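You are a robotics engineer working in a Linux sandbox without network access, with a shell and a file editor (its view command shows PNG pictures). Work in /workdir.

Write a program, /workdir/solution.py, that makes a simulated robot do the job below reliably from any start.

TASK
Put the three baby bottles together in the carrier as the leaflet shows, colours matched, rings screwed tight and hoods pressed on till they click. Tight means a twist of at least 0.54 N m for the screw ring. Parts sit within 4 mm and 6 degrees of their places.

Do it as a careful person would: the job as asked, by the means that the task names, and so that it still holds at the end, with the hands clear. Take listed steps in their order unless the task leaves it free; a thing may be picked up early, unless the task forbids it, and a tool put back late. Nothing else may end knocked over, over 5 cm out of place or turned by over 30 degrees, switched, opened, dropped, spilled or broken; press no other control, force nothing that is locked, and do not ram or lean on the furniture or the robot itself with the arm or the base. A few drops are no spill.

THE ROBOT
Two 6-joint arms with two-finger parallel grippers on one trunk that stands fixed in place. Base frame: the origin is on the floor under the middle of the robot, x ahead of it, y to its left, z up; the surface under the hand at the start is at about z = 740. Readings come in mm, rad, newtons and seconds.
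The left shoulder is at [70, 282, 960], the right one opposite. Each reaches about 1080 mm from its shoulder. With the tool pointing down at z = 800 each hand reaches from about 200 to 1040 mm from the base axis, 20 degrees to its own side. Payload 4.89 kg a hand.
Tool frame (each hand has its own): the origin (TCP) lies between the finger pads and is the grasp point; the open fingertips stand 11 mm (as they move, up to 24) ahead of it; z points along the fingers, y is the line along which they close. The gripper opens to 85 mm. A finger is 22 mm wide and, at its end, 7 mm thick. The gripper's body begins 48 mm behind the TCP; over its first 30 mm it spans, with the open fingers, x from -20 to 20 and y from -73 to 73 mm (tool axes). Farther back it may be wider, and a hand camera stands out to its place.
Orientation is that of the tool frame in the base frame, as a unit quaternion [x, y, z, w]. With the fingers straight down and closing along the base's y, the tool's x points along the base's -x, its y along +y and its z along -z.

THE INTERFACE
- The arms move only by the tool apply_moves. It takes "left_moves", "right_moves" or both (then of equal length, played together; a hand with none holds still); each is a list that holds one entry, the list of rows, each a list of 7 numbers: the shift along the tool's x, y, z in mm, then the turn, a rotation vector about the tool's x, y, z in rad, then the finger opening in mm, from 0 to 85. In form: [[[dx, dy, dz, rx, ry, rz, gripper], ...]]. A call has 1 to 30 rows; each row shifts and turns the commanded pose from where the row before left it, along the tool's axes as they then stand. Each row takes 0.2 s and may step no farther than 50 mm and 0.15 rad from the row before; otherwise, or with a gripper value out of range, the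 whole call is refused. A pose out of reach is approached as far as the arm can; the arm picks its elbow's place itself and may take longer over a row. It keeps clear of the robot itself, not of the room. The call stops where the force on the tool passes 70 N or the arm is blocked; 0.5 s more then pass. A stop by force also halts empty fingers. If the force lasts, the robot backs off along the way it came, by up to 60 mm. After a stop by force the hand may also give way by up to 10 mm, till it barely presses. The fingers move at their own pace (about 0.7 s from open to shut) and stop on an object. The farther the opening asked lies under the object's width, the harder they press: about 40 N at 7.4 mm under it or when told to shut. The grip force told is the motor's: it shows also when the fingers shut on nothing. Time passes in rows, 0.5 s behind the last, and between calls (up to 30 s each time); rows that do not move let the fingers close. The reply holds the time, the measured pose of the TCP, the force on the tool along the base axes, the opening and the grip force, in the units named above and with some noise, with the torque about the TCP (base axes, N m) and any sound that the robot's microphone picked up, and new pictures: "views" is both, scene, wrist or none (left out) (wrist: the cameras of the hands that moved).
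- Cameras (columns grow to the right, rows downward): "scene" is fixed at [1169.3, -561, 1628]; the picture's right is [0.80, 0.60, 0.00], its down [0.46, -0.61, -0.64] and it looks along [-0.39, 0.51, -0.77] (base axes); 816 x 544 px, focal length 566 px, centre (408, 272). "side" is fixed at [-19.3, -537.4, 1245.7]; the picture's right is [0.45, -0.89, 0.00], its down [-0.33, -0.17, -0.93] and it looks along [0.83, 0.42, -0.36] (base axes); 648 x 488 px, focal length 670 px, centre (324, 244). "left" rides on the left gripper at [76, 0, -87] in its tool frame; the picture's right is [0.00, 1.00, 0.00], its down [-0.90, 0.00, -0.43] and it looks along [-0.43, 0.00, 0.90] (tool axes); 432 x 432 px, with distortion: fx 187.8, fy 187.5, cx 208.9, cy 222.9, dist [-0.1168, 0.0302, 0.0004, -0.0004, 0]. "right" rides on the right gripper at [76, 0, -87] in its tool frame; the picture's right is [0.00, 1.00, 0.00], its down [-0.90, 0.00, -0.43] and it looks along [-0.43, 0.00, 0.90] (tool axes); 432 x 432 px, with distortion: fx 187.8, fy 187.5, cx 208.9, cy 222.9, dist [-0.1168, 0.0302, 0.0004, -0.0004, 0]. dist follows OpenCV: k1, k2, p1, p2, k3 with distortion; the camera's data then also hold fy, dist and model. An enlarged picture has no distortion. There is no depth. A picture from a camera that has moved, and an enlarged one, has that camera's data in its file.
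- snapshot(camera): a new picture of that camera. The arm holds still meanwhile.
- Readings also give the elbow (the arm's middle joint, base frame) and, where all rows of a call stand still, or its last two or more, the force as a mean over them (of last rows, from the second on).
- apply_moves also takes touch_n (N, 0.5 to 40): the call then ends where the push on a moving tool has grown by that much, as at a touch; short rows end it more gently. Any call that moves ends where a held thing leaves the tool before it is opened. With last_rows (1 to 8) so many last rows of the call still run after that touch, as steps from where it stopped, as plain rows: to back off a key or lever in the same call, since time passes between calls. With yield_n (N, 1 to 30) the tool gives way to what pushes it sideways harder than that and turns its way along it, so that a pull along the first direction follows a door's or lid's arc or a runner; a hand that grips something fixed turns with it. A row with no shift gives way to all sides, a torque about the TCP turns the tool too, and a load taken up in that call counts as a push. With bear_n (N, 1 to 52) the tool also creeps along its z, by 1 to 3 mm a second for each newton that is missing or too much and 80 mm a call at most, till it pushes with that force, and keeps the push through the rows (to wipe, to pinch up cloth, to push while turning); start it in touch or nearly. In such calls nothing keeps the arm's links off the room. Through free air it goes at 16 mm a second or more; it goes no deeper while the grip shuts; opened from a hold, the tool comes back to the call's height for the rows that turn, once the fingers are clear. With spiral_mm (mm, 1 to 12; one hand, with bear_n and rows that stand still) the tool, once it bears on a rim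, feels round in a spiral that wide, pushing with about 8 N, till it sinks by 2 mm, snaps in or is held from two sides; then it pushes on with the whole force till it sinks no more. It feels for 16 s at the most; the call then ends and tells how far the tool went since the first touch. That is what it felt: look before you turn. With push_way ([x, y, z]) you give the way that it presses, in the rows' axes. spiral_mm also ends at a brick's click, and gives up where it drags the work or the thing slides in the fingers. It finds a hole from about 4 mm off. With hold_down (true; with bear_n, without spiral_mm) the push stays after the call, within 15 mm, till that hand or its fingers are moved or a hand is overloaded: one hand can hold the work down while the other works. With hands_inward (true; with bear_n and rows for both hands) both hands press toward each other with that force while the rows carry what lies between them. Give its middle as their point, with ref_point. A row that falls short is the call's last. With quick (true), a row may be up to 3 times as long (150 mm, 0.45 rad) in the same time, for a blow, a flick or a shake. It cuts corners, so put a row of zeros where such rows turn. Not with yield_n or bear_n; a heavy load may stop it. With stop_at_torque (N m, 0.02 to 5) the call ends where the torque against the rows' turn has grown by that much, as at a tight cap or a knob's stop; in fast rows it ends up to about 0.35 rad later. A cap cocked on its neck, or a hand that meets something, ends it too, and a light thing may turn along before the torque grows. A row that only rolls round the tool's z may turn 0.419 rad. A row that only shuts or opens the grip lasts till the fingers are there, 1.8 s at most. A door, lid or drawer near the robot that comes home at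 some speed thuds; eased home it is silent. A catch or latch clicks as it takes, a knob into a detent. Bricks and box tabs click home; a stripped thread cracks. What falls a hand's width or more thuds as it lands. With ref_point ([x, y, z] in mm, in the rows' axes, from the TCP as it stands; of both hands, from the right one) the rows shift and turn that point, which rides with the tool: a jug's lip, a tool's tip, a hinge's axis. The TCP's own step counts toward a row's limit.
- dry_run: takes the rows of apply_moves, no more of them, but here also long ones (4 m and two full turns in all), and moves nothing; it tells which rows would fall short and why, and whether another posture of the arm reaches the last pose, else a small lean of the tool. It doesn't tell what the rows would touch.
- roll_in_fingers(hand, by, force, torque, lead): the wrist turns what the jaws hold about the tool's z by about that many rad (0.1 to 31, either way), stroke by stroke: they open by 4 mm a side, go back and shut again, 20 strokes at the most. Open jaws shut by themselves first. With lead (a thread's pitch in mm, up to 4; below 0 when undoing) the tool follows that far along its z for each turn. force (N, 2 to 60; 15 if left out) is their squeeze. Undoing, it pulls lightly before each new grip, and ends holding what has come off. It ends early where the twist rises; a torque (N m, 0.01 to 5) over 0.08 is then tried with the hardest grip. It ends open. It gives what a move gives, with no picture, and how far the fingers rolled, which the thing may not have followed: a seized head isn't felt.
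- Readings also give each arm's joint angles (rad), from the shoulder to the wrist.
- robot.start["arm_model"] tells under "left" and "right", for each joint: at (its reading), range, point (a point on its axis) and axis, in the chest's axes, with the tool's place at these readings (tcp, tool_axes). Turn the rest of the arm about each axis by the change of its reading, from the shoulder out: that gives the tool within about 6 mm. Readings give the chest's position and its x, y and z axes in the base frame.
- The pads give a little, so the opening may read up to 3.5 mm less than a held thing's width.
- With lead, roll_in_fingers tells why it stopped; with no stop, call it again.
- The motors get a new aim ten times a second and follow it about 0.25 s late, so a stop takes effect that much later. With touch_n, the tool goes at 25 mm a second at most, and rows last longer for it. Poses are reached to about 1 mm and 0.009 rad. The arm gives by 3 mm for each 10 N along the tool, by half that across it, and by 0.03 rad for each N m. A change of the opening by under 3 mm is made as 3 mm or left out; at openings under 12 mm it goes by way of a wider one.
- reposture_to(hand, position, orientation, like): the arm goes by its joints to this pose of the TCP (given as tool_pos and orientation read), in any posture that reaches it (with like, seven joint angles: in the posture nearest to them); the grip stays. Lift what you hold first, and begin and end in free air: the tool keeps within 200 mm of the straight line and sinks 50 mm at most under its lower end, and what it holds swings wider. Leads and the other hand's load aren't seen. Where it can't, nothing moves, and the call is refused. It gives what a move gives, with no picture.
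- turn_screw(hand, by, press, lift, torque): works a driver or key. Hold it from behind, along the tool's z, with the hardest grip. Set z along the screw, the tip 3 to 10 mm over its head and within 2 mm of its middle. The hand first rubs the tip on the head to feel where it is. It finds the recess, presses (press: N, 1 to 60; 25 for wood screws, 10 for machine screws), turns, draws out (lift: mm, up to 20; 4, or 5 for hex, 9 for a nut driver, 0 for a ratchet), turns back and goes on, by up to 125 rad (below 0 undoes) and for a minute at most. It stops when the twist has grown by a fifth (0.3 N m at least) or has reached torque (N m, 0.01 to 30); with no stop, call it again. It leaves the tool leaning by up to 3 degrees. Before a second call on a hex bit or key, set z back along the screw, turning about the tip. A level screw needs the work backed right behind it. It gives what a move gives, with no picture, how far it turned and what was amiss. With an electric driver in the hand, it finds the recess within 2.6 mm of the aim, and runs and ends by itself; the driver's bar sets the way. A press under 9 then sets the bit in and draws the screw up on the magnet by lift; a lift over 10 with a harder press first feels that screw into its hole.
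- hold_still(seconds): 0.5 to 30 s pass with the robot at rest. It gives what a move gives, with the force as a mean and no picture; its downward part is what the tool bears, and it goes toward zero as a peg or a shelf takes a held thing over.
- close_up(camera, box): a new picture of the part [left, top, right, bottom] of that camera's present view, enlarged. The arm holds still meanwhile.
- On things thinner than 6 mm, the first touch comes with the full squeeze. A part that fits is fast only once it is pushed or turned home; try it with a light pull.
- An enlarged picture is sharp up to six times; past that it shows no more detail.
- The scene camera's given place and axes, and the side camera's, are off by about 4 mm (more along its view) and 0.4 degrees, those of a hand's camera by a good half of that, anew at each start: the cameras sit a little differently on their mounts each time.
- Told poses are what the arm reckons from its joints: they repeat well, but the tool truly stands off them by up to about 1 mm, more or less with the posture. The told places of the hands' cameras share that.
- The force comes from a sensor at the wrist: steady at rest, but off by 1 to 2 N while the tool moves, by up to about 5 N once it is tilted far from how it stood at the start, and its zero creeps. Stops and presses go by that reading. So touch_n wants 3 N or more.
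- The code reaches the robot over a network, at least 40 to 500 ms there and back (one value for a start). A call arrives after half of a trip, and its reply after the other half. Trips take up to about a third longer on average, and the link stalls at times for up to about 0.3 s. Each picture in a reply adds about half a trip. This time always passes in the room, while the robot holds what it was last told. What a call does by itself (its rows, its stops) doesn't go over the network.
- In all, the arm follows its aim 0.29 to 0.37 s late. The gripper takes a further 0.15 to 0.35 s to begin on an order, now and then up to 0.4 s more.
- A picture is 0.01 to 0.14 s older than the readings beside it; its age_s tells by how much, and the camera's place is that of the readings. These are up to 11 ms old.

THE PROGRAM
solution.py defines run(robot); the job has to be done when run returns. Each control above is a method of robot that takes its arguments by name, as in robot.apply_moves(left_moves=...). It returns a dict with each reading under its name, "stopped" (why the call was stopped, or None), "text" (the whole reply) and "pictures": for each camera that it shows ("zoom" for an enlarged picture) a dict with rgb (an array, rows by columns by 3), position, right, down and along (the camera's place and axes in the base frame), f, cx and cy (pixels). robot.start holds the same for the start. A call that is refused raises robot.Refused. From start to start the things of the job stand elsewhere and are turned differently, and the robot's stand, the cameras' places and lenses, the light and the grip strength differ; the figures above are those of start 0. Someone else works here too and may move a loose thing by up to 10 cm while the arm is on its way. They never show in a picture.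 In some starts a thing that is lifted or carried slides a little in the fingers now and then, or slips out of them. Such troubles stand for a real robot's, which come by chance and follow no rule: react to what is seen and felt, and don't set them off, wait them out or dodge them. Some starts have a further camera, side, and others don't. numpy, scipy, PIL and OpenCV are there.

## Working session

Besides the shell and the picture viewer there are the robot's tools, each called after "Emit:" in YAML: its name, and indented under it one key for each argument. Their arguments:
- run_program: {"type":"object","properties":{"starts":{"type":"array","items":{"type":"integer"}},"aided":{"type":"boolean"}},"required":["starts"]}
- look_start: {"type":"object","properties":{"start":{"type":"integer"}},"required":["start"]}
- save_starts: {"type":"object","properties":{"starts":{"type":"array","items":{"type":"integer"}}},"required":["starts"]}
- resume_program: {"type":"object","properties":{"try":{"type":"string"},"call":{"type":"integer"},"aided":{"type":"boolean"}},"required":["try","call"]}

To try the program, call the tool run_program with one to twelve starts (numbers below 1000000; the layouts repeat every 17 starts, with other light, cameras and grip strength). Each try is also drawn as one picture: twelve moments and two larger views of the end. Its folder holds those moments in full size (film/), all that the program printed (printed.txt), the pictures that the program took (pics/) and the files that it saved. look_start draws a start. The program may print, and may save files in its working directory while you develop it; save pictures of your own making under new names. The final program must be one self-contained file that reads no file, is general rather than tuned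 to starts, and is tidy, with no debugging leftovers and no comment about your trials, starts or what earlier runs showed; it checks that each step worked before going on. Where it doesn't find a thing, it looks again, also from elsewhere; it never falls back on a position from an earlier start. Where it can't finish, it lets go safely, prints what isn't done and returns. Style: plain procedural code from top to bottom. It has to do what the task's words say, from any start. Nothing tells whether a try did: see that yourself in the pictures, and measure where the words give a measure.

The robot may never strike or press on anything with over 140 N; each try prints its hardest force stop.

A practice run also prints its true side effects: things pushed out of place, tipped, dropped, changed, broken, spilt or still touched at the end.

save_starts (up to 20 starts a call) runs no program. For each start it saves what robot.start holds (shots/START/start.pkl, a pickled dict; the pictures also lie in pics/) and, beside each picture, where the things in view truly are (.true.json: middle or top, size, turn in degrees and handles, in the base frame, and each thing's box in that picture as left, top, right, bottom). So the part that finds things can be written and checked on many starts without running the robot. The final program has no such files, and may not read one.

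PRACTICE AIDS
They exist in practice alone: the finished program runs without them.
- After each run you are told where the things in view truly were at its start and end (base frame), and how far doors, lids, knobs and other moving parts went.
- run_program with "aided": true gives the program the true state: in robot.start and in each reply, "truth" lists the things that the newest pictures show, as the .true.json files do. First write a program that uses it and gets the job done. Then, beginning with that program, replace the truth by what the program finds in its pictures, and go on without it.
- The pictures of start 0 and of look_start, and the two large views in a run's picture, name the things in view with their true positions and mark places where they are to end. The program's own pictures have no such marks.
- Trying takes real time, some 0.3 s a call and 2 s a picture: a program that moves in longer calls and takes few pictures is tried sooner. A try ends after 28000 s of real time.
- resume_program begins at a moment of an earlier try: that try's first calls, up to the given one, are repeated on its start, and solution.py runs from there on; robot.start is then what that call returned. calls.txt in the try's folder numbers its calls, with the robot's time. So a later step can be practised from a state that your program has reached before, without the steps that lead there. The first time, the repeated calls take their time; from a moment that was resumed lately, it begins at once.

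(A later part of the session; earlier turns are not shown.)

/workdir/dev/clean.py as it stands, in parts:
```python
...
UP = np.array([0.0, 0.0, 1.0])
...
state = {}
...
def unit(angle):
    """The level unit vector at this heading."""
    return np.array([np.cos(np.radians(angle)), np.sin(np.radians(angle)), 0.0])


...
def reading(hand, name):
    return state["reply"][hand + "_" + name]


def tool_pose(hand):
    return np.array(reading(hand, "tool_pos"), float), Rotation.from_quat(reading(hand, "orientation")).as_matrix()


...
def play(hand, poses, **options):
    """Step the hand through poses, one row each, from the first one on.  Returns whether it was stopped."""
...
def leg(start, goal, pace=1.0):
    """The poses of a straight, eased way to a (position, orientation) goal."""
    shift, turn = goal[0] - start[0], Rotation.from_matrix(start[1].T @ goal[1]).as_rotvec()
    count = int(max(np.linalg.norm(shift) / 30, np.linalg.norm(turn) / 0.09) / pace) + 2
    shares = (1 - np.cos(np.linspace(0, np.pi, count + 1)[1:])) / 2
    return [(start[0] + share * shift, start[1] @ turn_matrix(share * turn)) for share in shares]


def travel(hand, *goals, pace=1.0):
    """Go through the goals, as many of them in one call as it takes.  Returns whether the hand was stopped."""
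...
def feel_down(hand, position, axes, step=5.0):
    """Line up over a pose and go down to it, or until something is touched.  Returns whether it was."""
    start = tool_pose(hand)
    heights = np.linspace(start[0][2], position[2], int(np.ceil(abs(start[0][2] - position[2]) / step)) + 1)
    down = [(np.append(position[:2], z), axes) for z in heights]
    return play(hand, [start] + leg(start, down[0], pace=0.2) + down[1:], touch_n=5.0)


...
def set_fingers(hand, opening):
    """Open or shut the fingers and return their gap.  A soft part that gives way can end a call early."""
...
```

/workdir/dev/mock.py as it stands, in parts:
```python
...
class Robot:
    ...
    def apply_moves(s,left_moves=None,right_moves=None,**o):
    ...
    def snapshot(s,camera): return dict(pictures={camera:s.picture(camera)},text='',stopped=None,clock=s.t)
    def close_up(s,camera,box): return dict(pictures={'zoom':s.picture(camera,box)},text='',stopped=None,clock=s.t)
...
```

```bash
cd /workdir && cat > dev/teats.py <<'EOF'
import glob, re
for f in sorted(glob.glob('/workdir/runs/0[2-4]*/log.txt')):
    L = open(f).read().splitlines()
    for i, l in enumerate(L):
        if 'fit fit_part latex-teat' in l:
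            prev = [x for x in L[max(0,i-8):i] if re.search(r'\]    l \d', x)]
            chk = [x for x in L[max(0,i-14):i] if 'check_load' in x]
            p = prev[-2] if len(prev) > 1 else ''
            m = re.search(r'\[([-\d. ]+)\] F \[([-\d. ]+)\].*gap ([\d.]+) ([\d.]+)(.*)', p)
            e = re.search(r'sup ([\d.]+).*err \[([-\d. ]+)\] tilt (\d+)', l)
            print(f.split('/')[-2], l.split(']')[0], m and (m[1].split()[2], ' '.join(m[2].split()), m[3], m[4], m[5][:22]), e and (e[1], e[3]), 'heard' in prev[-1] and prev[-1].split('heard')[1])
EOF
python3 dev/teats.py | tail -120
```

```text
021_start200 [229 366 ('889.5', '-0.1 0.3 0.5', '18.7', '21.9', ' stopped in row 9 (lef') ('0.97', '0') False
021_start200 [243 393 ('888.5', '0.1 -0.1 0.5', '19.2', '20.5', ' stopped in row 9 (lef') ('1.00', '0') False
021_start200 [271 450 ('888.9', '0. 0. 0.8', '18.7', '19.7', ' stopped in row 10 (le') ('1.00', '0') False
021_start201 [175 293 ('889.8', '-1.1 -0.7 2.4', '20.0', '19.5', ' stopped in row 10 (le') ('0.98', '0') False
021_start201 [189 322 ('892.4', '-0.3 -0.4 1.3', '19.2', '18.6', ' stopped in row 9 (lef') ('0.00', '0') False
021_start201 [250 446 ('887.2', '-0.4 0. 1.6', '19.5', '19.4', ' stopped in row 10 (le') ('0.99', '0') False
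021_start202 [177 304 ('889.4', '-0.7 -0.6 1.1', '18.8', '18.0', ' stopped in row 9 (lef') ('1.00', '0') False
021_start202 [191 335 ('889.5', '-0.2 -0.7 0.2', '19.1', '19.3', ' stopped in row 10 (le') ('1.00', '0') False
021_start202 [205 360 ('887.4', '-0.2 -0.6 1.', '18.8', '18.0', ' stopped in row 9 (lef') ('1.00', '0') False
021_start203 [177 248 ('890.', '0.6 -0.3 1.6', '19.2', '17.7', ' stopped in row 10 (le') ('1.00', '0') False
021_start203 [191 273 ('886.8', '0. -0.2 1.9', '19.6', '17.4', ' stopped in row 9 (lef') ('1.00', '0') False
021_start203 [205 295 ('888.7', '0.5 0. 2.1', '19.6', '17.2', ' stopped in row 10 (le') ('1.00', '0') False
022_start204 [310 530 ('888.2', '-0.2 -0.5 0.2', '23.5', '3.9', ' stopped in row 7 (lef') ('1.00', '0') False
022_start204 [364 667 ('887.8', '0. -0.2 0.2', '26.4', '14.2', ' stopped in row 6 (lef') ('1.00', '0') False
022_start205 [312 512 ('887.4', '-0.8 -1.1 1.1', '25.6', '11.9', ' stopped in row 7 (lef') ('0.59', '22') False
022_start205 [354 593 ('878.4', '-1. -1.2 6.6', '26.8', '18.4', ' ') ('0.96', '0') False
022_start205 [386 644 ('888.5', '0.2 -0.5 0.5', '23.2', '2.5', ' stopped in row 7 (lef') ('0.02', '0') False
022_start206 [491 996 ('885.2', '-0.7 0.7 -0.8', '24.5', '3.9', ' stopped in row 9 (lef') None False
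022_start206 [521 1056 ('878.5', '-0.4 0.3 3.7', '26.0', '11.2', ' ') None False
022_start207 [336 603 ('880.6', '0.4 -3.6 -1.5', '26.5', '13.3', ' stopped in row 10 (le') ('1.00', '0') False
022_start207 [352 635 ('886.', '0.3 -2. -1.', '26.5', '13.1', ' stopped in row 8 (lef') ('1.00', '0') False
029_start208 [185 262 ('890.', '0.8 1.2 2.2', '19.2', '18.2', ' stopped in row 10 (le') ('1.00', '0') False
029_start208 [205 295 ('889.3', '0.5 0.9 1.1', '18.9', '17.5', ' stopped in row 9 (lef') ('1.00', '0') False
029_start208 [219 318 ('888.5', '0.6 0.5 1.3', '19.2', '18.3', ' stopped in row 9 (lef') ('1.00', '0') False
029_start209 [173 296 ('889.7', '-0.4 -0.2 -0.1', '19.1', '21.4', ' stopped in row 10 (le') ('1.00', '0') False
029_start209 [187 327 ('888.9', '0.1 -0.6 0.3', '19.1', '21.5', ' stopped in row 10 (le') ('1.00', '0') False
029_start209 [201 352 ('887.2', '-0.6 -0.4 1.', '19.1', '21.2', ' stopped in row 9 (lef') ('1.00', '0') False
029_start210 [176 309 ('889.1', '-0.4 -1. 1.8', '19.2', '19.4', ' stopped in row 10 (le') ('1.00', '0') False
029_start210 [190 340 ('889.', '-0.4 -0.1 1.8', '19.6', '18.9', ' stopped in row 10 (le') ('1.00', '0') False
029_start210 [204 366 ('887.7', '-0.4 -0.2 0.8', '19.6', '19.0', ' stopped in row 10 (le') ('1.00', '0') False
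029_start211 [203 296 ('890.1', '-1.8 1. 1.8', '19.3', '20.6', ' stopped in row 10 (le') ('1.00', '0') False
029_start211 [217 320 ('888.8', '-1. -0.2 2.2', '19.3', '20.6', ' stopped in row 9 (lef') ('1.00', '0') False
029_start211 [231 342 ('887.8', '-0.2 -0.2 2.1', '19.6', '20.5', ' stopped in row 10 (le') ('1.00', '0') False
029_start212 [177 313 ('889.7', '0.9 0.4 1.8', '19.2', '21.4', ' stopped in row 9 (lef') ('1.00', '0') False
029_start212 [191 343 ('888.7', '0.3 0.3 1.', '19.2', '21.8', ' stopped in row 10 (le') ('1.00', '0') False
029_start212 [205 369 ('888.', '0.1 0. 1.5', '18.7', '21.8', ' stopped in row 10 (le') ('1.00', '0') False
029_start213 [183 263 ('890.4', '0.3 0.1 1.1', '19.2', '20.3', ' stopped in row 10 (le') ('1.00', '0') False
029_start213 [197 286 ('888.4', '0.4 -0.1 1.3', '19.2', '22.5', ' stopped in row 9 (lef') ('1.00', '0') False
029_start213 [211 307 ('887.8', '0.2 1. 1.9', '19.2', '22.3', ' stopped in row 9 (lef') ('1.00', '0') False
029_start214 [191 318 ('889.9', '0.6 -0.4 0.8', '19.2', '18.6', ' stopped in row 10 (le') ('1.00', '0') False
029_start214 [205 344 ('889.4', '0. -0.5 1.3', '19.2', '18.4', ' stopped in row 10 (le') ('1.00', '0') False
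029_start214 [222 375 ('889.6', '0.5 -0.3 1.', '19.6', '19.2', ' stopped in row 10 (le') ('1.00', '0') False
029_start215 [225 333 ('889.6', '0.8 -0.7 1.', '19.2', '20.2', ' stopped in row 9 (lef') ('1.00', '0') False
029_start215 [239 359 ('888.8', '0.5 -0.5 1.1', '19.5', '18.2', ' stopped in row 10 (le') ('1.00', '0') False
029_start215 [281 450 ('888.2', '0. -0.6 1.9', '19.2', '19.3', ' stopped in row 10 (le') ('1.00', '0') False
036_start216 [179 254 ('889.6', '0.4 -0.6 1.5', '20.0', '17.6', ' stopped in row 10 (le') ('1.00', '0') False
036_start216 [193 280 ('889.5', '0.4 -0.6 0.8', '19.6', '18.6', ' stopped in row 10 (le') ('1.00', '0') False
036_start216 [207 303 ('888.1', '-0.2 0.1 1.3', '20.0', '19.1', ' stopped in row 10 (le') ('1.00', '0') False
036_start217 [173 301 ('889.4', '0. 1.3 1.3', '19.5', '17.5', ' stopped in row 10 (le') ('0.98', '0') False
036_start217 [187 330 ('888.6', '-0.1 0.8 1.', '19.1', '16.5', ' stopped in row 10 (le') ('1.00', '0') False
036_start217 [201 355 ('888.3', '-0.1 0.3 1.2', '19.5', '17.2', ' stopped in row 10 (le') ('1.00', '0') False
036_start218 [177 296 ('889.4', '1.4 0.3 1.2', '19.6', '20.5', ' stopped in row 10 (le') ('0.97', '0') False
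036_start218 [191 326 ('888.2', '0.2 1.1 1.1', '19.6', '21.6', ' stopped in row 9 (lef') ('1.00', '0') False
036_start218 [205 351 ('887.3', '-0.1 0.9 1.4', '19.6', '17.8', ' stopped in row 10 (le') ('1.00', '0') False
036_start219 [178 260 ('889.1', '-0.2 -0.2 2.', '18.9', '19.3', ' stopped in row 10 (le') ('1.00', '0') False
036_start219 [192 287 ('889.7', '0.1 -0.2 1.8', '19.6', '19.0', ' stopped in row 9 (lef') ('1.00', '0') False
036_start219 [206 309 ('888.1', '-0.2 0.1 1.4', '18.9', '19.2', ' stopped in row 9 (lef') ('1.00', '0') False
036_start220 [176 246 ('889.1', '-1.2 0.5 1.2', '19.6', '15.4', ' stopped in row 10 (le') ('1.00', '0') False
036_start220 [190 271 ('888.9', '-0.5 0.6 0.8', '20.0', '16.8', ' stopped in row 9 (lef') ('1.00', '0') False
036_start220 [204 292 ('888.4', '-0.4 -0.2 1.', '20.0', '16.6', ' stopped in row 9 (lef') ('1.00', '0') False
036_start222 [213 366 ('890.4', '0. -0.7 0.5', '19.1', '17.8', ' stopped in row 10 (le') ('0.97', '0') False
036_start222 [227 394 ('889.', '0. -0.6 0.7', '18.8', '17.3', ' stopped in row 10 (le') ('0.99', '0') False
036_start222 [241 418 ('888.4', '0.3 0. 0.9', '18.8', '17.6', ' stopped in row 10 (le') ('1.00', '0') False
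036_start223 [207 332 ('889.8', '-1. -0.4 0.7', '19.6', '17.7', ' stopped in row 10 (le') ('1.00', '0') False
036_start223 [221 361 ('890.', '0. 0.4 1.', '19.2', '16.7', ' stopped in row 10 (le') ('1.00', '0') False
036_start223 [235 384 ('888.9', '-0.6 0.3 0.7', '19.6', '17.7', ' stopped in row 9 (lef') ('1.00', '0') False
036_start224 [190 297 ('890.3', '1.2 -1.5 0.9', '19.2', '21.0', ' stopped in row 10 (le') ('0.99', '0') False
036_start224 [204 324 ('888.', '0.4 -0.9 1.2', '18.8', '18.3', ' stopped in row 9 (lef') ('1.00', '0') False
036_start224 [218 348 ('888.6', '0.5 0.1 0.8', '19.2', '21.5', ' stopped in row 10 (le') ('1.00', '0') False
040_start1004 [173 250 ('889.9', '-0.1 0.3 0.3', '19.6', '16.1', ' stopped in row 10 (le') ('1.00', '0') False
040_start1004 [187 275 ('889.4', '-0.1 0.4 0.2', '19.2', '13.4', ' stopped in row 10 (le') ('1.00', '0') False
040_start1004 [201 296 ('887.7', '-0.2 0. 0.6', '19.6', '13.7', ' stopped in row 9 (lef') ('1.00', '0') False
040_start1005 [190 316 ('889.2', '-0.8 -0.7 2.', '18.9', '24.2', ' stopped in row 9 (lef') ('1.00', '0') False
040_start1005 [218 375 ('889.9', '-1. 0.2 1.9', '18.3', '22.6', ' stopped in row 10 (le') ('1.00', '0') False
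040_start1005 [233 401 ('888.2', '0. 0.7 1.9', '18.9', '22.7', ' stopped in row 10 (le') ('1.00', '0') False
040_start1015 [174 268 ('890.3', '-0.8 0.6 1.4', '19.6', '20.9', ' stopped in row 10 (le') ('1.00', '0') False
040_start1015 [188 296 ('888.6', '0.5 0.6 0.6', '19.6', '21.3', ' stopped in row 9 (lef') ('1.00', '0') False
040_start1015 [202 320 ('888.1', '0.4 -0.1 1.5', '18.8', '22.2', ' stopped in row 9 (lef') ('1.00', '0') False
040_start1031 [183 343 ('889.9', '1.6 1.8 2.3', '19.6', '16.7', ' stopped in row 10 (le') ('1.00', '0') False
040_start1031 [197 372 ('889.4', '0.9 1.4 1.6', '20.0', '17.5', ' stopped in row 10 (le') ('1.00', '0') False
040_start1031 [211 402 ('888.4', '0.4 0.7 0.8', '20.0', '16.9', ' stopped in row 11 (le') ('1.00', '0') False
040_start1044 [197 342 ('889.4', '0.2 -1.2 0.3', '19.2', '24.6', ' stopped in row 10 (le') ('1.00', '0') False
040_start1044 [211 370 ('888.9', '0.4 -0.9 0.1', '19.2', '23.6', ' stopped in row 10 (le') ('1.00', '0') False
040_start1044 [225 395 ('888.1', '0.2 -0.2 0.7', '19.2', '24.3', ' stopped in row 9 (lef') ('1.00', '0') False
040_start221 [173 344 ('889.8', '0.5 -0.8 0.5', '18.8', '20.0', ' stopped in row 10 (le') ('1.00', '0') False
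040_start221 [187 376 ('889.2', '0.8 -0.9 1.3', '19.2', '20.1', ' stopped in row 10 (le') ('1.00', '0') False
040_start221 [201 408 ('887.5', '0.7 -0.6 0.7', '19.2', '20.7', ' stopped in row 10 (le') ('1.00', '0') False
```

```bash
cd /workdir && python3 - <<'EOF'
import cv2, glob, numpy as np
fs = sorted(glob.glob('runs/042_start5007/pics/*.png')); print(fs)
ims=[cv2.resize(cv2.imread(f),(600,600)) for f in fs if 'zoom' in f or 'left' in f]
cv2.imwrite('dev/a.png', np.hstack(ims))
EOF
```

```text
['runs/042_start5007/pics/259_left.png', 'runs/042_start5007/pics/260_zoom.png', 'runs/042_start5007/pics/261_scene.png']
```

View /workdir/dev/a.png

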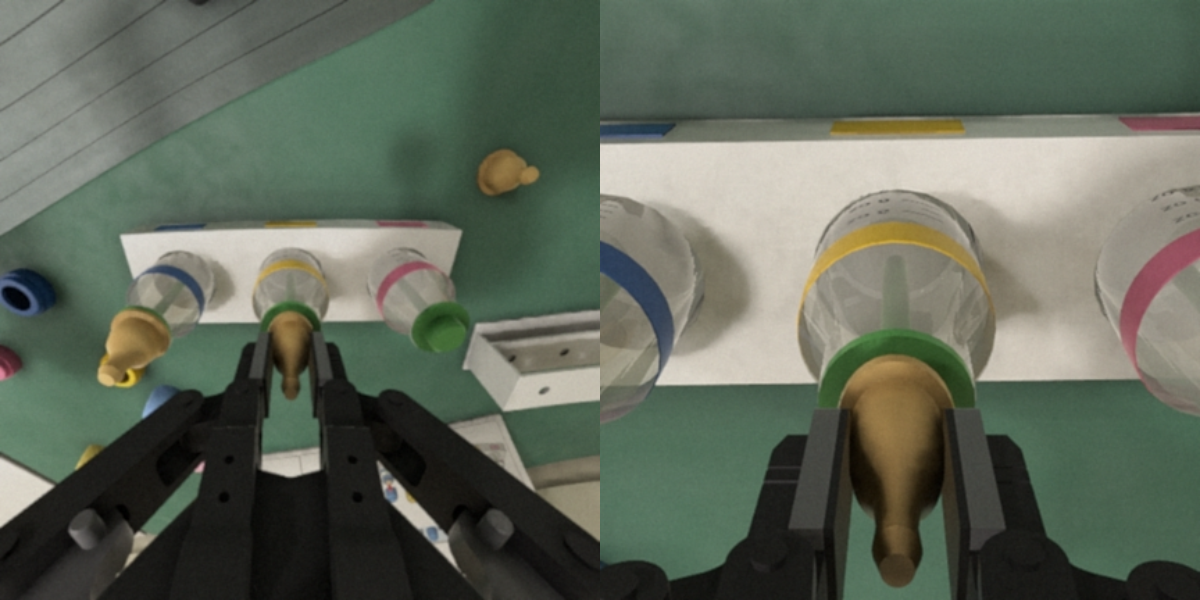

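```bash
cd /workdir && cat > solution.py <<'EOF'
import numpy as np
def run(robot):
    def show(tag):
        r = robot.close_up(camera="left", box=[160, 210, 260, 310])
        T = robot.snapshot(camera="left")["truth"]
        print(tag, r["left_tool_pos"], r["left_force"], r["left_finger_gap"], r["left_grasp_force"], [(t["name"][:5], t["centre"], t["tilt"]) for t in T if abs(t["centre"][1] + 41) < 30 and t["centre"][2] > 800])
    show("start")
    for g in (20, 23, 26, 29, 32, 44):
        r = robot.apply_moves(left_moves=[[[0, 0, 0, 0, 0, 0, g]] * 3])
        print([l for l in r["text"].splitlines() if "heard" in l or "stopped" in l])
        show(g)
EOF
```

```text
(no output)
```

Emit:
resume_program:
  try: "041_start5007"
  call: 221
  aided: true

```text
start 5007: the program crashed; ended at 355 s after 2 calls; force stops 0; side effects: bp teat is still touched; picture: runs/044_start5007/film.png
truly, at the start (base frame, mm): bottle carrier middle [847.0, -54.0, 757.0], turned -118.0 degrees; vented bottle middle [796.0, 237.0, 790.0], turned -98.0 degrees; vent tube middle [973.0, 279.0, 795.0], turned -105.0 degrees; latex teat middle [740.0, 315.0, 759.0], turned -128.0 degrees; vented bottle middle [853.0, 142.0, 790.0], turned -95.0 degrees; vent tube middle [956.0, 216.0, 795.0], turned -105.0 degrees; latex teat middle [698.0, 83.0, 759.0], turned -54.0 degrees; vented bottle middle [823.0, 331.0, 790.0], turned -59.0 degrees; vent tube middle [940.0, 153.0, 795.0], turned -105.0 degrees; latex teat middle [743.0, 153.0, 759.0], turned -89.0 degrees; screw ring middle [730.0, -435.0, 750.0], turned -76.0 degrees; bottle hood middle [967.0, -270.0, 763.0], turned -116.0 degrees; screw ring middle [798.0, -276.0, 750.0], turned -98.0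 degrees; bottle hood middle [951.0, -471.0, 763.0], turned -106.0 degrees; screw ring middle [676.0, -307.0, 750.0], turned -83.0 degrees; bottle hood middle [872.0, -261.0, 763.0], turned -76.0 degrees
truly, at the end (base frame, mm): bottle carrier middle [758.0, -41.0, 757.0], turned -111.0 degrees; vented bottle middle [790.0, 42.0, 796.0], turned -112.0 degrees; vent tube middle [789.0, 42.0, 815.0], turned 152.0 degrees; latex teat middle [725.0, -125.0, 868.0], turned -164.0 degrees; vented bottle middle [757.0, -41.0, 796.0], turned -109.0 degrees; vent tube middle [756.0, -41.0, 815.0], turned -122.0 degrees; latex teat middle [754.0, -41.0, 879.0], turned -61.0 degrees; vented bottle middle [726.0, -126.0, 796.0], turned -97.0 degrees; vent tube middle [725.0, -125.0, 815.0], turned -134.0 degrees; latex teat middle [743.0, 153.0, 759.0], turned -89.0 degrees; screw ring middle [730.0, -435.0, 750.0], turned -76.0 degrees; bottle hood middle [967.0, -270.0, 763.0], turned -116.0 degrees; screw ring middle [798.0, -276.0, 750.0], turned -98.0 degrees; bottle hood middle [951.0, -471.0, 763.0], turned -106.0 degrees; screw ring middle [676.0, -307.0, 750.0], turned -83.0 degrees; bottle hood middle [872.0, -261.0, 763.0], turned -76.0 degrees
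Traceback (most recent call last):
  File "solution.py", line 7, in run
    show("start")
    ~~~~^^^^^^^^^
  File "solution.py", line 6, in show
    print(tag, r["left_tool_pos"], r["left_force"], r["left_finger_gap"], r["left_grasp_force"], [(t["name"][:5], t["centre"], t["tilt"]) for t in T if abs(t["centre"][1] + 41) < 30 and t["centre"][2] > 800])
               ~^^^^^^^^^^^^^^^^^
KeyError: 'left_tool_pos'
```

```bash
cd /workdir && cat > solution.py <<'EOF'
import numpy as np
def run(robot):
    def show(tag, r):
        robot.close_up(camera="left", box=[160, 210, 260, 310])
        T = robot.snapshot(camera="left")["truth"]
        print(tag, r["left_tool_pos"], r["left_force"], r["left_finger_gap"], r["left_grasp_force"], [(t["name"][:5], t["centre"], t["tilt"]) for t in T if abs(t["centre"][1] + 41) < 30 and t["centre"][2] > 800], [l for l in r["text"].splitlines() if "heard" in l or "stopped" in l])
    show("start", robot.start)
    for g in (20, 23.1, 26.2, 29.3, 32.4, 44):
        show(g, robot.apply_moves(left_moves=[[[0, 0, 0, 0, 0, 0, g]] * 3]))
EOF
```

```text
(no output)
```

Emit:
resume_program:
  try: "041_start5007"
  call: 221
  aided: true

```text
start 5007: the program ran to its end; ended at 367 s after 20 calls; force stops 0; side effects: none; picture: runs/045_start5007/film.png
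truly, at the start (base frame, mm): bottle carrier middle [847.0, -54.0, 757.0], turned -118.0 degrees; vented bottle middle [796.0, 237.0, 790.0], turned -98.0 degrees; vent tube middle [973.0, 279.0, 795.0], turned -105.0 degrees; latex teat middle [740.0, 315.0, 759.0], turned -128.0 degrees; vented bottle middle [853.0, 142.0, 790.0], turned -95.0 degrees; vent tube middle [956.0, 216.0, 795.0], turned -105.0 degrees; latex teat middle [698.0, 83.0, 759.0], turned -54.0 degrees; vented bottle middle [823.0, 331.0, 790.0], turned -59.0 degrees; vent tube middle [940.0, 153.0, 795.0], turned -105.0 degrees; latex teat middle [743.0, 153.0, 759.0], turned -89.0 degrees; screw ring middle [730.0, -435.0, 750.0], turned -76.0 degrees; bottle hood middle [967.0, -270.0, 763.0], turned -116.0 degrees; screw ring middle [798.0, -276.0, 750.0], turned -98.0 degrees; bottle hood middle [951.0, -471.0, 763.0], turned -106.0 degrees; screw ring middle [676.0, -307.0, 750.0], turned -83.0 degrees; bottle hood middle [872.0, -261.0, 763.0], turned -76.0 degrees
truly, at the end (base frame, mm): bottle carrier middle [758.0, -41.0, 757.0], turned -111.0 degrees; vented bottle middle [790.0, 42.0, 796.0], turned -112.0 degrees; vent tube middle [789.0, 42.0, 815.0], turned 152.0 degrees; latex teat middle [725.0, -125.0, 868.0], turned -164.0 degrees; vented bottle middle [757.0, -41.0, 796.0], turned -109.0 degrees; vent tube middle [756.0, -42.0, 815.0], turned -121.0 degrees; latex teat middle [756.0, -42.0, 868.0], turned -63.0 degrees; vented bottle middle [726.0, -126.0, 796.0], turned -97.0 degrees; vent tube middle [725.0, -125.0, 815.0], turned -134.0 degrees; latex teat middle [743.0, 153.0, 759.0], turned -89.0 degrees; screw ring middle [730.0, -435.0, 750.0], turned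 -76.0 degrees; bottle hood middle [967.0, -270.0, 763.0], turned -116.0 degrees; screw ring middle [798.0, -276.0, 750.0], turned -98.0 degrees; bottle hood middle [951.0, -471.0, 763.0], turned -106.0 degrees; screw ring middle [676.0, -307.0, 750.0], turned -83.0 degrees; bottle hood middle [872.0, -261.0, 763.0], turned -76.0 degrees
start [752.6, -40.4, 888.5] [-0.3, -0.5, 0.9] 19.2 24.8 [('vent ', [756.0, -41.0, 815.0], 0), ('latex', [754.0, -41.0, 879.0], 0)] ["stopped in row 9 (left hand): the force on the tool changed by as much as was asked; the commanded pose now lies on the row's line, as far along as the tool got"]
20 [752.6, -40.7, 888.6] [-0.3, -1.1, -0.4] 20.8 2.1 [('vent ', [756.0, -42.0, 815.0], 0), ('latex', [756.0, -42.0, 868.0], 0)] []
23.1 [752.6, -40.6, 888.7] [-0.4, -1.2, -0.7] 23.7 0.0 [('vent ', [756.0, -42.0, 815.0], 0), ('latex', [756.0, -42.0, 868.0], 0)] []
26.2 [752.6, -40.6, 888.7] [-0.5, -1.1, -0.6] 26.9 0.1 [('vent ', [756.0, -42.0, 815.0], 0), ('latex', [756.0, -42.0, 868.0], 0)] []
29.3 [752.6, -40.6, 888.7] [-0.4, -1.1, -0.8] 29.6 0.0 [('vent ', [756.0, -42.0, 815.0], 0), ('latex', [756.0, -42.0, 868.0], 0)] []
32.4 [752.6, -40.6, 888.7] [-0.3, -1.0, -0.5] 32.8 0.1 [('vent ', [756.0, -42.0, 815.0], 0), ('latex', [756.0, -42.0, 868.0], 0)] []
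44 [752.6, -40.6, 888.7] [-0.3, -1.3, -0.6] 43.5 0.0 [('vent ', [756.0, -42.0, 815.0], 0), ('latex', [756.0, -42.0, 868.0], 0)] []
```

```bash
cd /workdir && cat > solution.py <<'EOF'
import numpy as np
def run(robot):
    def show(tag, r):
        T = robot.snapshot(camera="left")["truth"]
        print(tag, r["clock"], r["left_tool_pos"], r["left_force"], r["left_finger_gap"], r["left_grasp_force"], [(t["name"][:5], t["centre"], t["tilt"]) for t in T if "teat" in t["name"]], [l for l in r["text"].splitlines() if "heard" in l or "stopped" in l])
    print(robot.start["clock"])
    for g in (44,):
        show(g, robot.apply_moves(left_moves=[[[0, 0, 0, 0, 0, 0, g]] * 1]))
    show("still", robot.hold_still(seconds=1))
EOF
```

```text
(no output)
```

Emit:
resume_program:
  try: "041_start5007"
  call: 221
  aided: true

```text
start 5007: the program ran to its end; ended at 358 s after 4 calls; force stops 0; side effects: bp teat on the floor; picture: runs/046_start5007/film.png
truly, at the start (base frame, mm): bottle carrier middle [847.0, -54.0, 757.0], turned -118.0 degrees; vented bottle middle [796.0, 237.0, 790.0], turned -98.0 degrees; vent tube middle [973.0, 279.0, 795.0], turned -105.0 degrees; latex teat middle [740.0, 315.0, 759.0], turned -128.0 degrees; vented bottle middle [853.0, 142.0, 790.0], turned -95.0 degrees; vent tube middle [956.0, 216.0, 795.0], turned -105.0 degrees; latex teat middle [698.0, 83.0, 759.0], turned -54.0 degrees; vented bottle middle [823.0, 331.0, 790.0], turned -59.0 degrees; vent tube middle [940.0, 153.0, 795.0], turned -105.0 degrees; latex teat middle [743.0, 153.0, 759.0], turned -89.0 degrees; screw ring middle [730.0, -435.0, 750.0], turned -76.0 degrees; bottle hood middle [967.0, -270.0, 763.0], turned -116.0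 degrees; screw ring middle [798.0, -276.0, 750.0], turned -98.0 degrees; bottle hood middle [951.0, -471.0, 763.0], turned -106.0 degrees; screw ring middle [676.0, -307.0, 750.0], turned -83.0 degrees; bottle hood middle [872.0, -261.0, 763.0], turned -76.0 degrees
truly, at the end (base frame, mm): bottle carrier middle [758.0, -41.0, 757.0], turned -111.0 degrees; vented bottle middle [790.0, 42.0, 796.0], turned -112.0 degrees; vent tube middle [789.0, 42.0, 815.0], turned 152.0 degrees; latex teat middle [725.0, -125.0, 868.0], turned -164.0 degrees; vented bottle middle [757.0, -41.0, 796.0], turned -109.0 degrees; vent tube middle [756.0, -41.0, 815.0], turned -122.0 degrees; latex teat middle [768.0, -300.0, 19.0], turned -99.0 degrees; vented bottle middle [726.0, -126.0, 796.0], turned -97.0 degrees; vent tube middle [725.0, -125.0, 815.0], turned -134.0 degrees; latex teat middle [743.0, 153.0, 759.0], turned -89.0 degrees; screw ring middle [730.0, -435.0, 750.0], turned -76.0 degrees; bottle hood middle [967.0, -270.0, 763.0], turned -116.0 degrees; screw ring middle [798.0, -276.0, 750.0], turned -98.0 degrees; bottle hood middle [951.0, -471.0, 763.0], turned -106.0 degrees; screw ring middle [676.0, -307.0, 750.0], turned -83.0 degrees; bottle hood middle [872.0, -261.0, 763.0], turned -76.0 degrees
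354.1
44 355.5 [752.6, -40.4, 888.5] [-0.6, -0.6, -0.2] 44.5 0.0 [('latex', [725.0, -125.0, 868.0], 0), ('latex', [383.0, 155.0, 196.0], 17), ('latex', [743.0, 153.0, 759.0], 0)] ['heard: thud']
still 357.4 [752.6, -40.4, 888.5] [-0.6, -0.6, -0.2] 44.5 0.1 [('latex', [725.0, -125.0, 868.0], 0), ('latex', [768.0, -300.0, 19.0], 0), ('latex', [743.0, 153.0, 759.0], 0)] ['heard: thud, thud, thud, thud']
```

```bash
cd /workdir && cat > dev/reltest.py <<'EOF'


def run(robot):
    state.update(robot=robot, reply=dict(robot.start), heard="", opening={"left": 14.5, "right": 85.0})
    H = "left"
    def truth():
        T = robot.snapshot(camera="left")["truth"]
        teat = [t for t in T if "teat" in t["name"] and np.hypot(t["centre"][0] - 756, t["centre"][1] + 41) < 30 and t["centre"][2] > 850]
        vent = [t for t in T if "tube" in t["name"] and np.hypot(t["centre"][0] - 756, t["centre"][1] + 41) < 30]
        return (teat[0] if teat else None), (vent[0] if vent else None)
    p0, axes = tool_pose(H)
    home = p0 + [2, -0.5, 0]
    set_fingers(H, 20); set_fingers(H, 44)
    rng = np.random.default_rng(SEED)
    for k, size in enumerate(SIZES):
        teat, vent = truth()
        if not teat or teat["centre"][2] > 869:
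            print("not seated", teat); break
        grip_at = np.array([teat["centre"][0], teat["centre"][1], 0]) - [754, -41, 0] + p0 + [0, 0, -10.5]
        travel(H, (grip_at, axes))
        set_fingers(H, 23.5)
        play(H, [tool_pose(H)] + leg(tool_pose(H), (grip_at + UP * 22, axes), pace=0.2))
        set_fingers(H, 14.5)
        teat, vent = truth()
        if not teat or teat["centre"][2] < 884 or vent["centre"][2] > 816:
            print("regrip", teat and teat["centre"], vent["centre"]); 
            if not teat: break
        a = rng.uniform(0, 360)
        aim = tool_pose(H)[0] + np.append(np.array(vent["centre"][:2]) - teat["centre"][:2], 0) + size * unit(a)
        aim[2] = tool_pose(H)[0][2] - (teat["centre"][2] - 868)
        if not feel_down(H, aim + UP * 15, axes):
            feel_down(H, aim - UP * 1.5, axes, step=1.5)
        teat, vent = truth()
        before = np.array(teat["centre"]) - vent["centre"] - [0, 0, 53]
        state["heard"] = ""
        notes = release(H)
        teat, vent = truth()
        print(k, size, int(a), before, "->", teat and (np.array(teat["centre"]) - vent["centre"] - [0, 0, 53], teat["tilt"]), notes, state["heard"])
EOF
cat > dev/rel_a.py <<'EOF'
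SEED = 1
SIZES = [0, 1, 1, 1.5, 1.5, 1.5] + [2] * 8 + [2.5] * 8 + [3] * 8 + [3.5] * 6 + [4] * 6
def release(H):
    g = reading(H, "finger_gap")
    set_fingers(H, g + 1)
    n = (reading(H, "finger_gap"), reading(H, "grasp_force"))
    set_fingers(H, 44)
    return n
EOF
cat dev/clean.py dev/reltest.py dev/rel_a.py > solution.py
```

```text
(no output)
```

Emit:
resume_program:
  try: "041_start5007"
  call: 221
  aided: true

```text
start 5007: the program ran to its end; ended at 358 s after 3 calls; force stops 0; side effects: bp teat on the floor; picture: runs/047_start5007/film.png
truly, at the start (base frame, mm): bottle carrier middle [847.0, -54.0, 757.0], turned -118.0 degrees; vented bottle middle [796.0, 237.0, 790.0], turned -98.0 degrees; vent tube middle [973.0, 279.0, 795.0], turned -105.0 degrees; latex teat middle [740.0, 315.0, 759.0], turned -128.0 degrees; vented bottle middle [853.0, 142.0, 790.0], turned -95.0 degrees; vent tube middle [956.0, 216.0, 795.0], turned -105.0 degrees; latex teat middle [698.0, 83.0, 759.0], turned -54.0 degrees; vented bottle middle [823.0, 331.0, 790.0], turned -59.0 degrees; vent tube middle [940.0, 153.0, 795.0], turned -105.0 degrees; latex teat middle [743.0, 153.0, 759.0], turned -89.0 degrees; screw ring middle [730.0, -435.0, 750.0], turned -76.0 degrees; bottle hood middle [967.0, -270.0, 763.0], turned -116.0 degrees; screw ring middle [798.0, -276.0, 750.0], turned -98.0 degrees; bottle hood middle [951.0, -471.0, 763.0], turned -106.0 degrees; screw ring middle [676.0, -307.0, 750.0], turned -83.0 degrees; bottle hood middle [872.0, -261.0, 763.0], turned -76.0 degrees
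truly, at the end (base frame, mm): bottle carrier middle [758.0, -41.0, 757.0], turned -111.0 degrees; vented bottle middle [790.0, 42.0, 796.0], turned -112.0 degrees; vent tube middle [789.0, 42.0, 815.0], turned 152.0 degrees; latex teat middle [725.0, -125.0, 868.0], turned -164.0 degrees; vented bottle middle [757.0, -41.0, 796.0], turned -109.0 degrees; vent tube middle [756.0, -41.0, 815.0], turned -122.0 degrees; latex teat middle [768.0, -300.0, 19.0], turned -99.0 degrees; vented bottle middle [726.0, -126.0, 796.0], turned -97.0 degrees; vent tube middle [725.0, -125.0, 815.0], turned -134.0 degrees; latex teat middle [743.0, 153.0, 759.0], turned -89.0 degrees; screw ring middle [730.0, -435.0, 750.0], turned -76.0 degrees; bottle hood middle [967.0, -270.0, 763.0], turned -116.0 degrees; screw ring middle [798.0, -276.0, 750.0], turned -98.0 degrees; bottle hood middle [951.0, -471.0, 763.0], turned -106.0 degrees; screw ring middle [676.0, -307.0, 750.0], turned -83.0 degrees; bottle hood middle [872.0, -261.0, 763.0], turned -76.0 degrees
not seated None
```

```bash
cd /workdir && python3 - <<'EOF'
s = open('dev/reltest.py').read()
s = s.replace('''    set_fingers(H, 20); set_fingers(H, 44)
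''', '''    robot.close_up(camera="left", box=[160, 210, 260, 310]); truth()
    set_fingers(H, 20); set_fingers(H, 44)
    teat, vent = truth()
''')
s = s.replace('''        teat, vent = truth()
        if not teat or teat["centre"][2] > 869:''', '''        if not teat or teat["centre"][2] > 869:''')
s = s.replace('''        teat, vent = truth()
        before = np.array(teat["centre"]) - vent["centre"] - [0, 0, 53]
''', '''        before = round(tool_pose(H)[0][2] - aim[2], 1), reading(H, "force")[2], reading(H, "finger_gap")
''')
open('dev/reltest.py', 'w').write(s)
EOF
cat > dev/rel_a.py <<'EOF'
SEED = 1
SIZES = [0, 1, 1, 1.5, 1.5, 1.5] + [2] * 8 + [2.5] * 8 + [3] * 8 + [3.5] * 6 + [4] * 6
def release(H):
    set_fingers(H, 44)
    return ""
EOF
cat dev/clean.py dev/reltest.py dev/rel_a.py > solution.py
```

```text
(no output)
```

Emit:
resume_program:
  try: "041_start5007"
  call: 221
  aided: true

```text
start 5007: the program ran to its end; ended at 632 s after 185 calls; force stops 0; side effects: none; picture: runs/048_start5007/film.png
truly, at the start (base frame, mm): bottle carrier middle [847.0, -54.0, 757.0], turned -118.0 degrees; vented bottle middle [796.0, 237.0, 790.0], turned -98.0 degrees; vent tube middle [973.0, 279.0, 795.0], turned -105.0 degrees; latex teat middle [740.0, 315.0, 759.0], turned -128.0 degrees; vented bottle middle [853.0, 142.0, 790.0], turned -95.0 degrees; vent tube middle [956.0, 216.0, 795.0], turned -105.0 degrees; latex teat middle [698.0, 83.0, 759.0], turned -54.0 degrees; vented bottle middle [823.0, 331.0, 790.0], turned -59.0 degrees; vent tube middle [940.0, 153.0, 795.0], turned -105.0 degrees; latex teat middle [743.0, 153.0, 759.0], turned -89.0 degrees; screw ring middle [730.0, -435.0, 750.0], turned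 -76.0 degrees; bottle hood middle [967.0, -270.0, 763.0], turned -116.0 degrees; screw ring middle [798.0, -276.0, 750.0], turned -98.0 degrees; bottle hood middle [951.0, -471.0, 763.0], turned -106.0 degrees; screw ring middle [676.0, -307.0, 750.0], turned -83.0 degrees; bottle hood middle [872.0, -261.0, 763.0], turned -76.0 degrees
truly, at the end (base frame, mm): bottle carrier middle [758.0, -41.0, 757.0], turned -111.0 degrees; vented bottle middle [790.0, 42.0, 796.0], turned -112.0 degrees; vent tube middle [789.0, 42.0, 815.0], turned 152.0 degrees; latex teat middle [725.0, -125.0, 868.0], turned -164.0 degrees; vented bottle middle [757.0, -41.0, 796.0], turned -109.0 degrees; vent tube middle [757.0, -40.0, 815.0], turned -127.0 degrees; latex teat middle [757.0, -31.0, 873.0], turned -67.0 degrees; vented bottle middle [726.0, -126.0, 796.0], turned -97.0 degrees; vent tube middle [725.0, -125.0, 815.0], turned -134.0 degrees; latex teat middle [743.0, 153.0, 759.0], turned -89.0 degrees; screw ring middle [730.0, -435.0, 750.0], turned -76.0 degrees; bottle hood middle [967.0, -270.0, 763.0], turned -116.0 degrees; screw ring middle [798.0, -276.0, 750.0], turned -98.0 degrees; bottle hood middle [951.0, -471.0, 763.0], turned -106.0 degrees; screw ring middle [676.0, -307.0, 750.0], turned -83.0 degrees; bottle hood middle [872.0, -261.0, 763.0], turned -76.0 degrees
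0 0 184 (np.float64(0.0), 2.2, 26.4) -> (array([-1.,  0.,  0.]), 0)  
1 1 342 (np.float64(-0.1), 2.3, 26.4) -> (array([ 1., -1.,  0.]), 0)  
2 1 51 (np.float64(0.2), 1.5, 26.4) -> (array([0., 1., 0.]), 0)  
3 1.5 341 (np.float64(0.6), 3.6, 26.4) -> (array([1., 0., 0.]), 0)  
4 1.5 112 (np.float64(0.6), 3.5, 26.4) -> (array([0., 1., 0.]), 0)  
5 1.5 152 (np.float64(0.0), 1.3, 26.4) -> (array([-1.,  1.,  0.]), 0)  
6 2 297 (np.float64(0.7), 2.4, 26.4) -> (array([ 1., -1.,  0.]), 0)  
7 2 147 (np.float64(0.7), 0.8, 26.4) -> (array([-1.,  1.,  0.]), 0)  
8 2 197 (np.float64(-2.0), 0.0, 26.4) -> (array([-1.,  0.,  0.]), 0)  
9 2 9 (np.float64(10.2), 0.5, 26.4) -> (array([0., 1., 0.]), 0)  
10 2 271 (np.float64(0.0), 2.3, 26.4) -> (array([ 0., -1.,  0.]), 0)  
11 2 193 (np.float64(0.3), 3.7, 25.9) -> (array([-1.,  0.,  0.]), 0)  
12 2 118 (np.float64(0.3), 3.6, 26.4) -> (array([-1.,  1.,  0.]), 0)  
13 2 283 (np.float64(0.0), 1.4, 26.4) -> (array([ 1., -1.,  0.]), 0)  
14 2.5 109 (np.float64(0.0), 3.0, 26.4) -> (array([0., 1., 0.]), 0)  
15 2.5 163 (np.float64(0.1), 4.0, 26.4) -> (array([-1.,  1.,  0.]), 0)  
16 2.5 48 (np.float64(10.8), 0.6, 26.4) -> (array([0., 0., 0.]), 0)  
17 2.5 145 (np.float64(10.3), -0.1, 26.4) -> (array([ 1., -1.,  0.]), 0)  
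18 2.5 73 (np.float64(1.0), 0.4, 26.4) -> (array([1., 2., 0.]), 0)  
19 2.5 94 (np.float64(10.1), 1.0, 26.4) -> (array([0., 9., 5.]), 22)  
not seated {'name': 'latex teat', 'centre': [757.0, -31.0, 873.0], 'size': [35.0, 35.0, 39.0], 'yaw': -67.0, 'tilt': 22, 'foot_top_z': [846.0, 900.0]}
```

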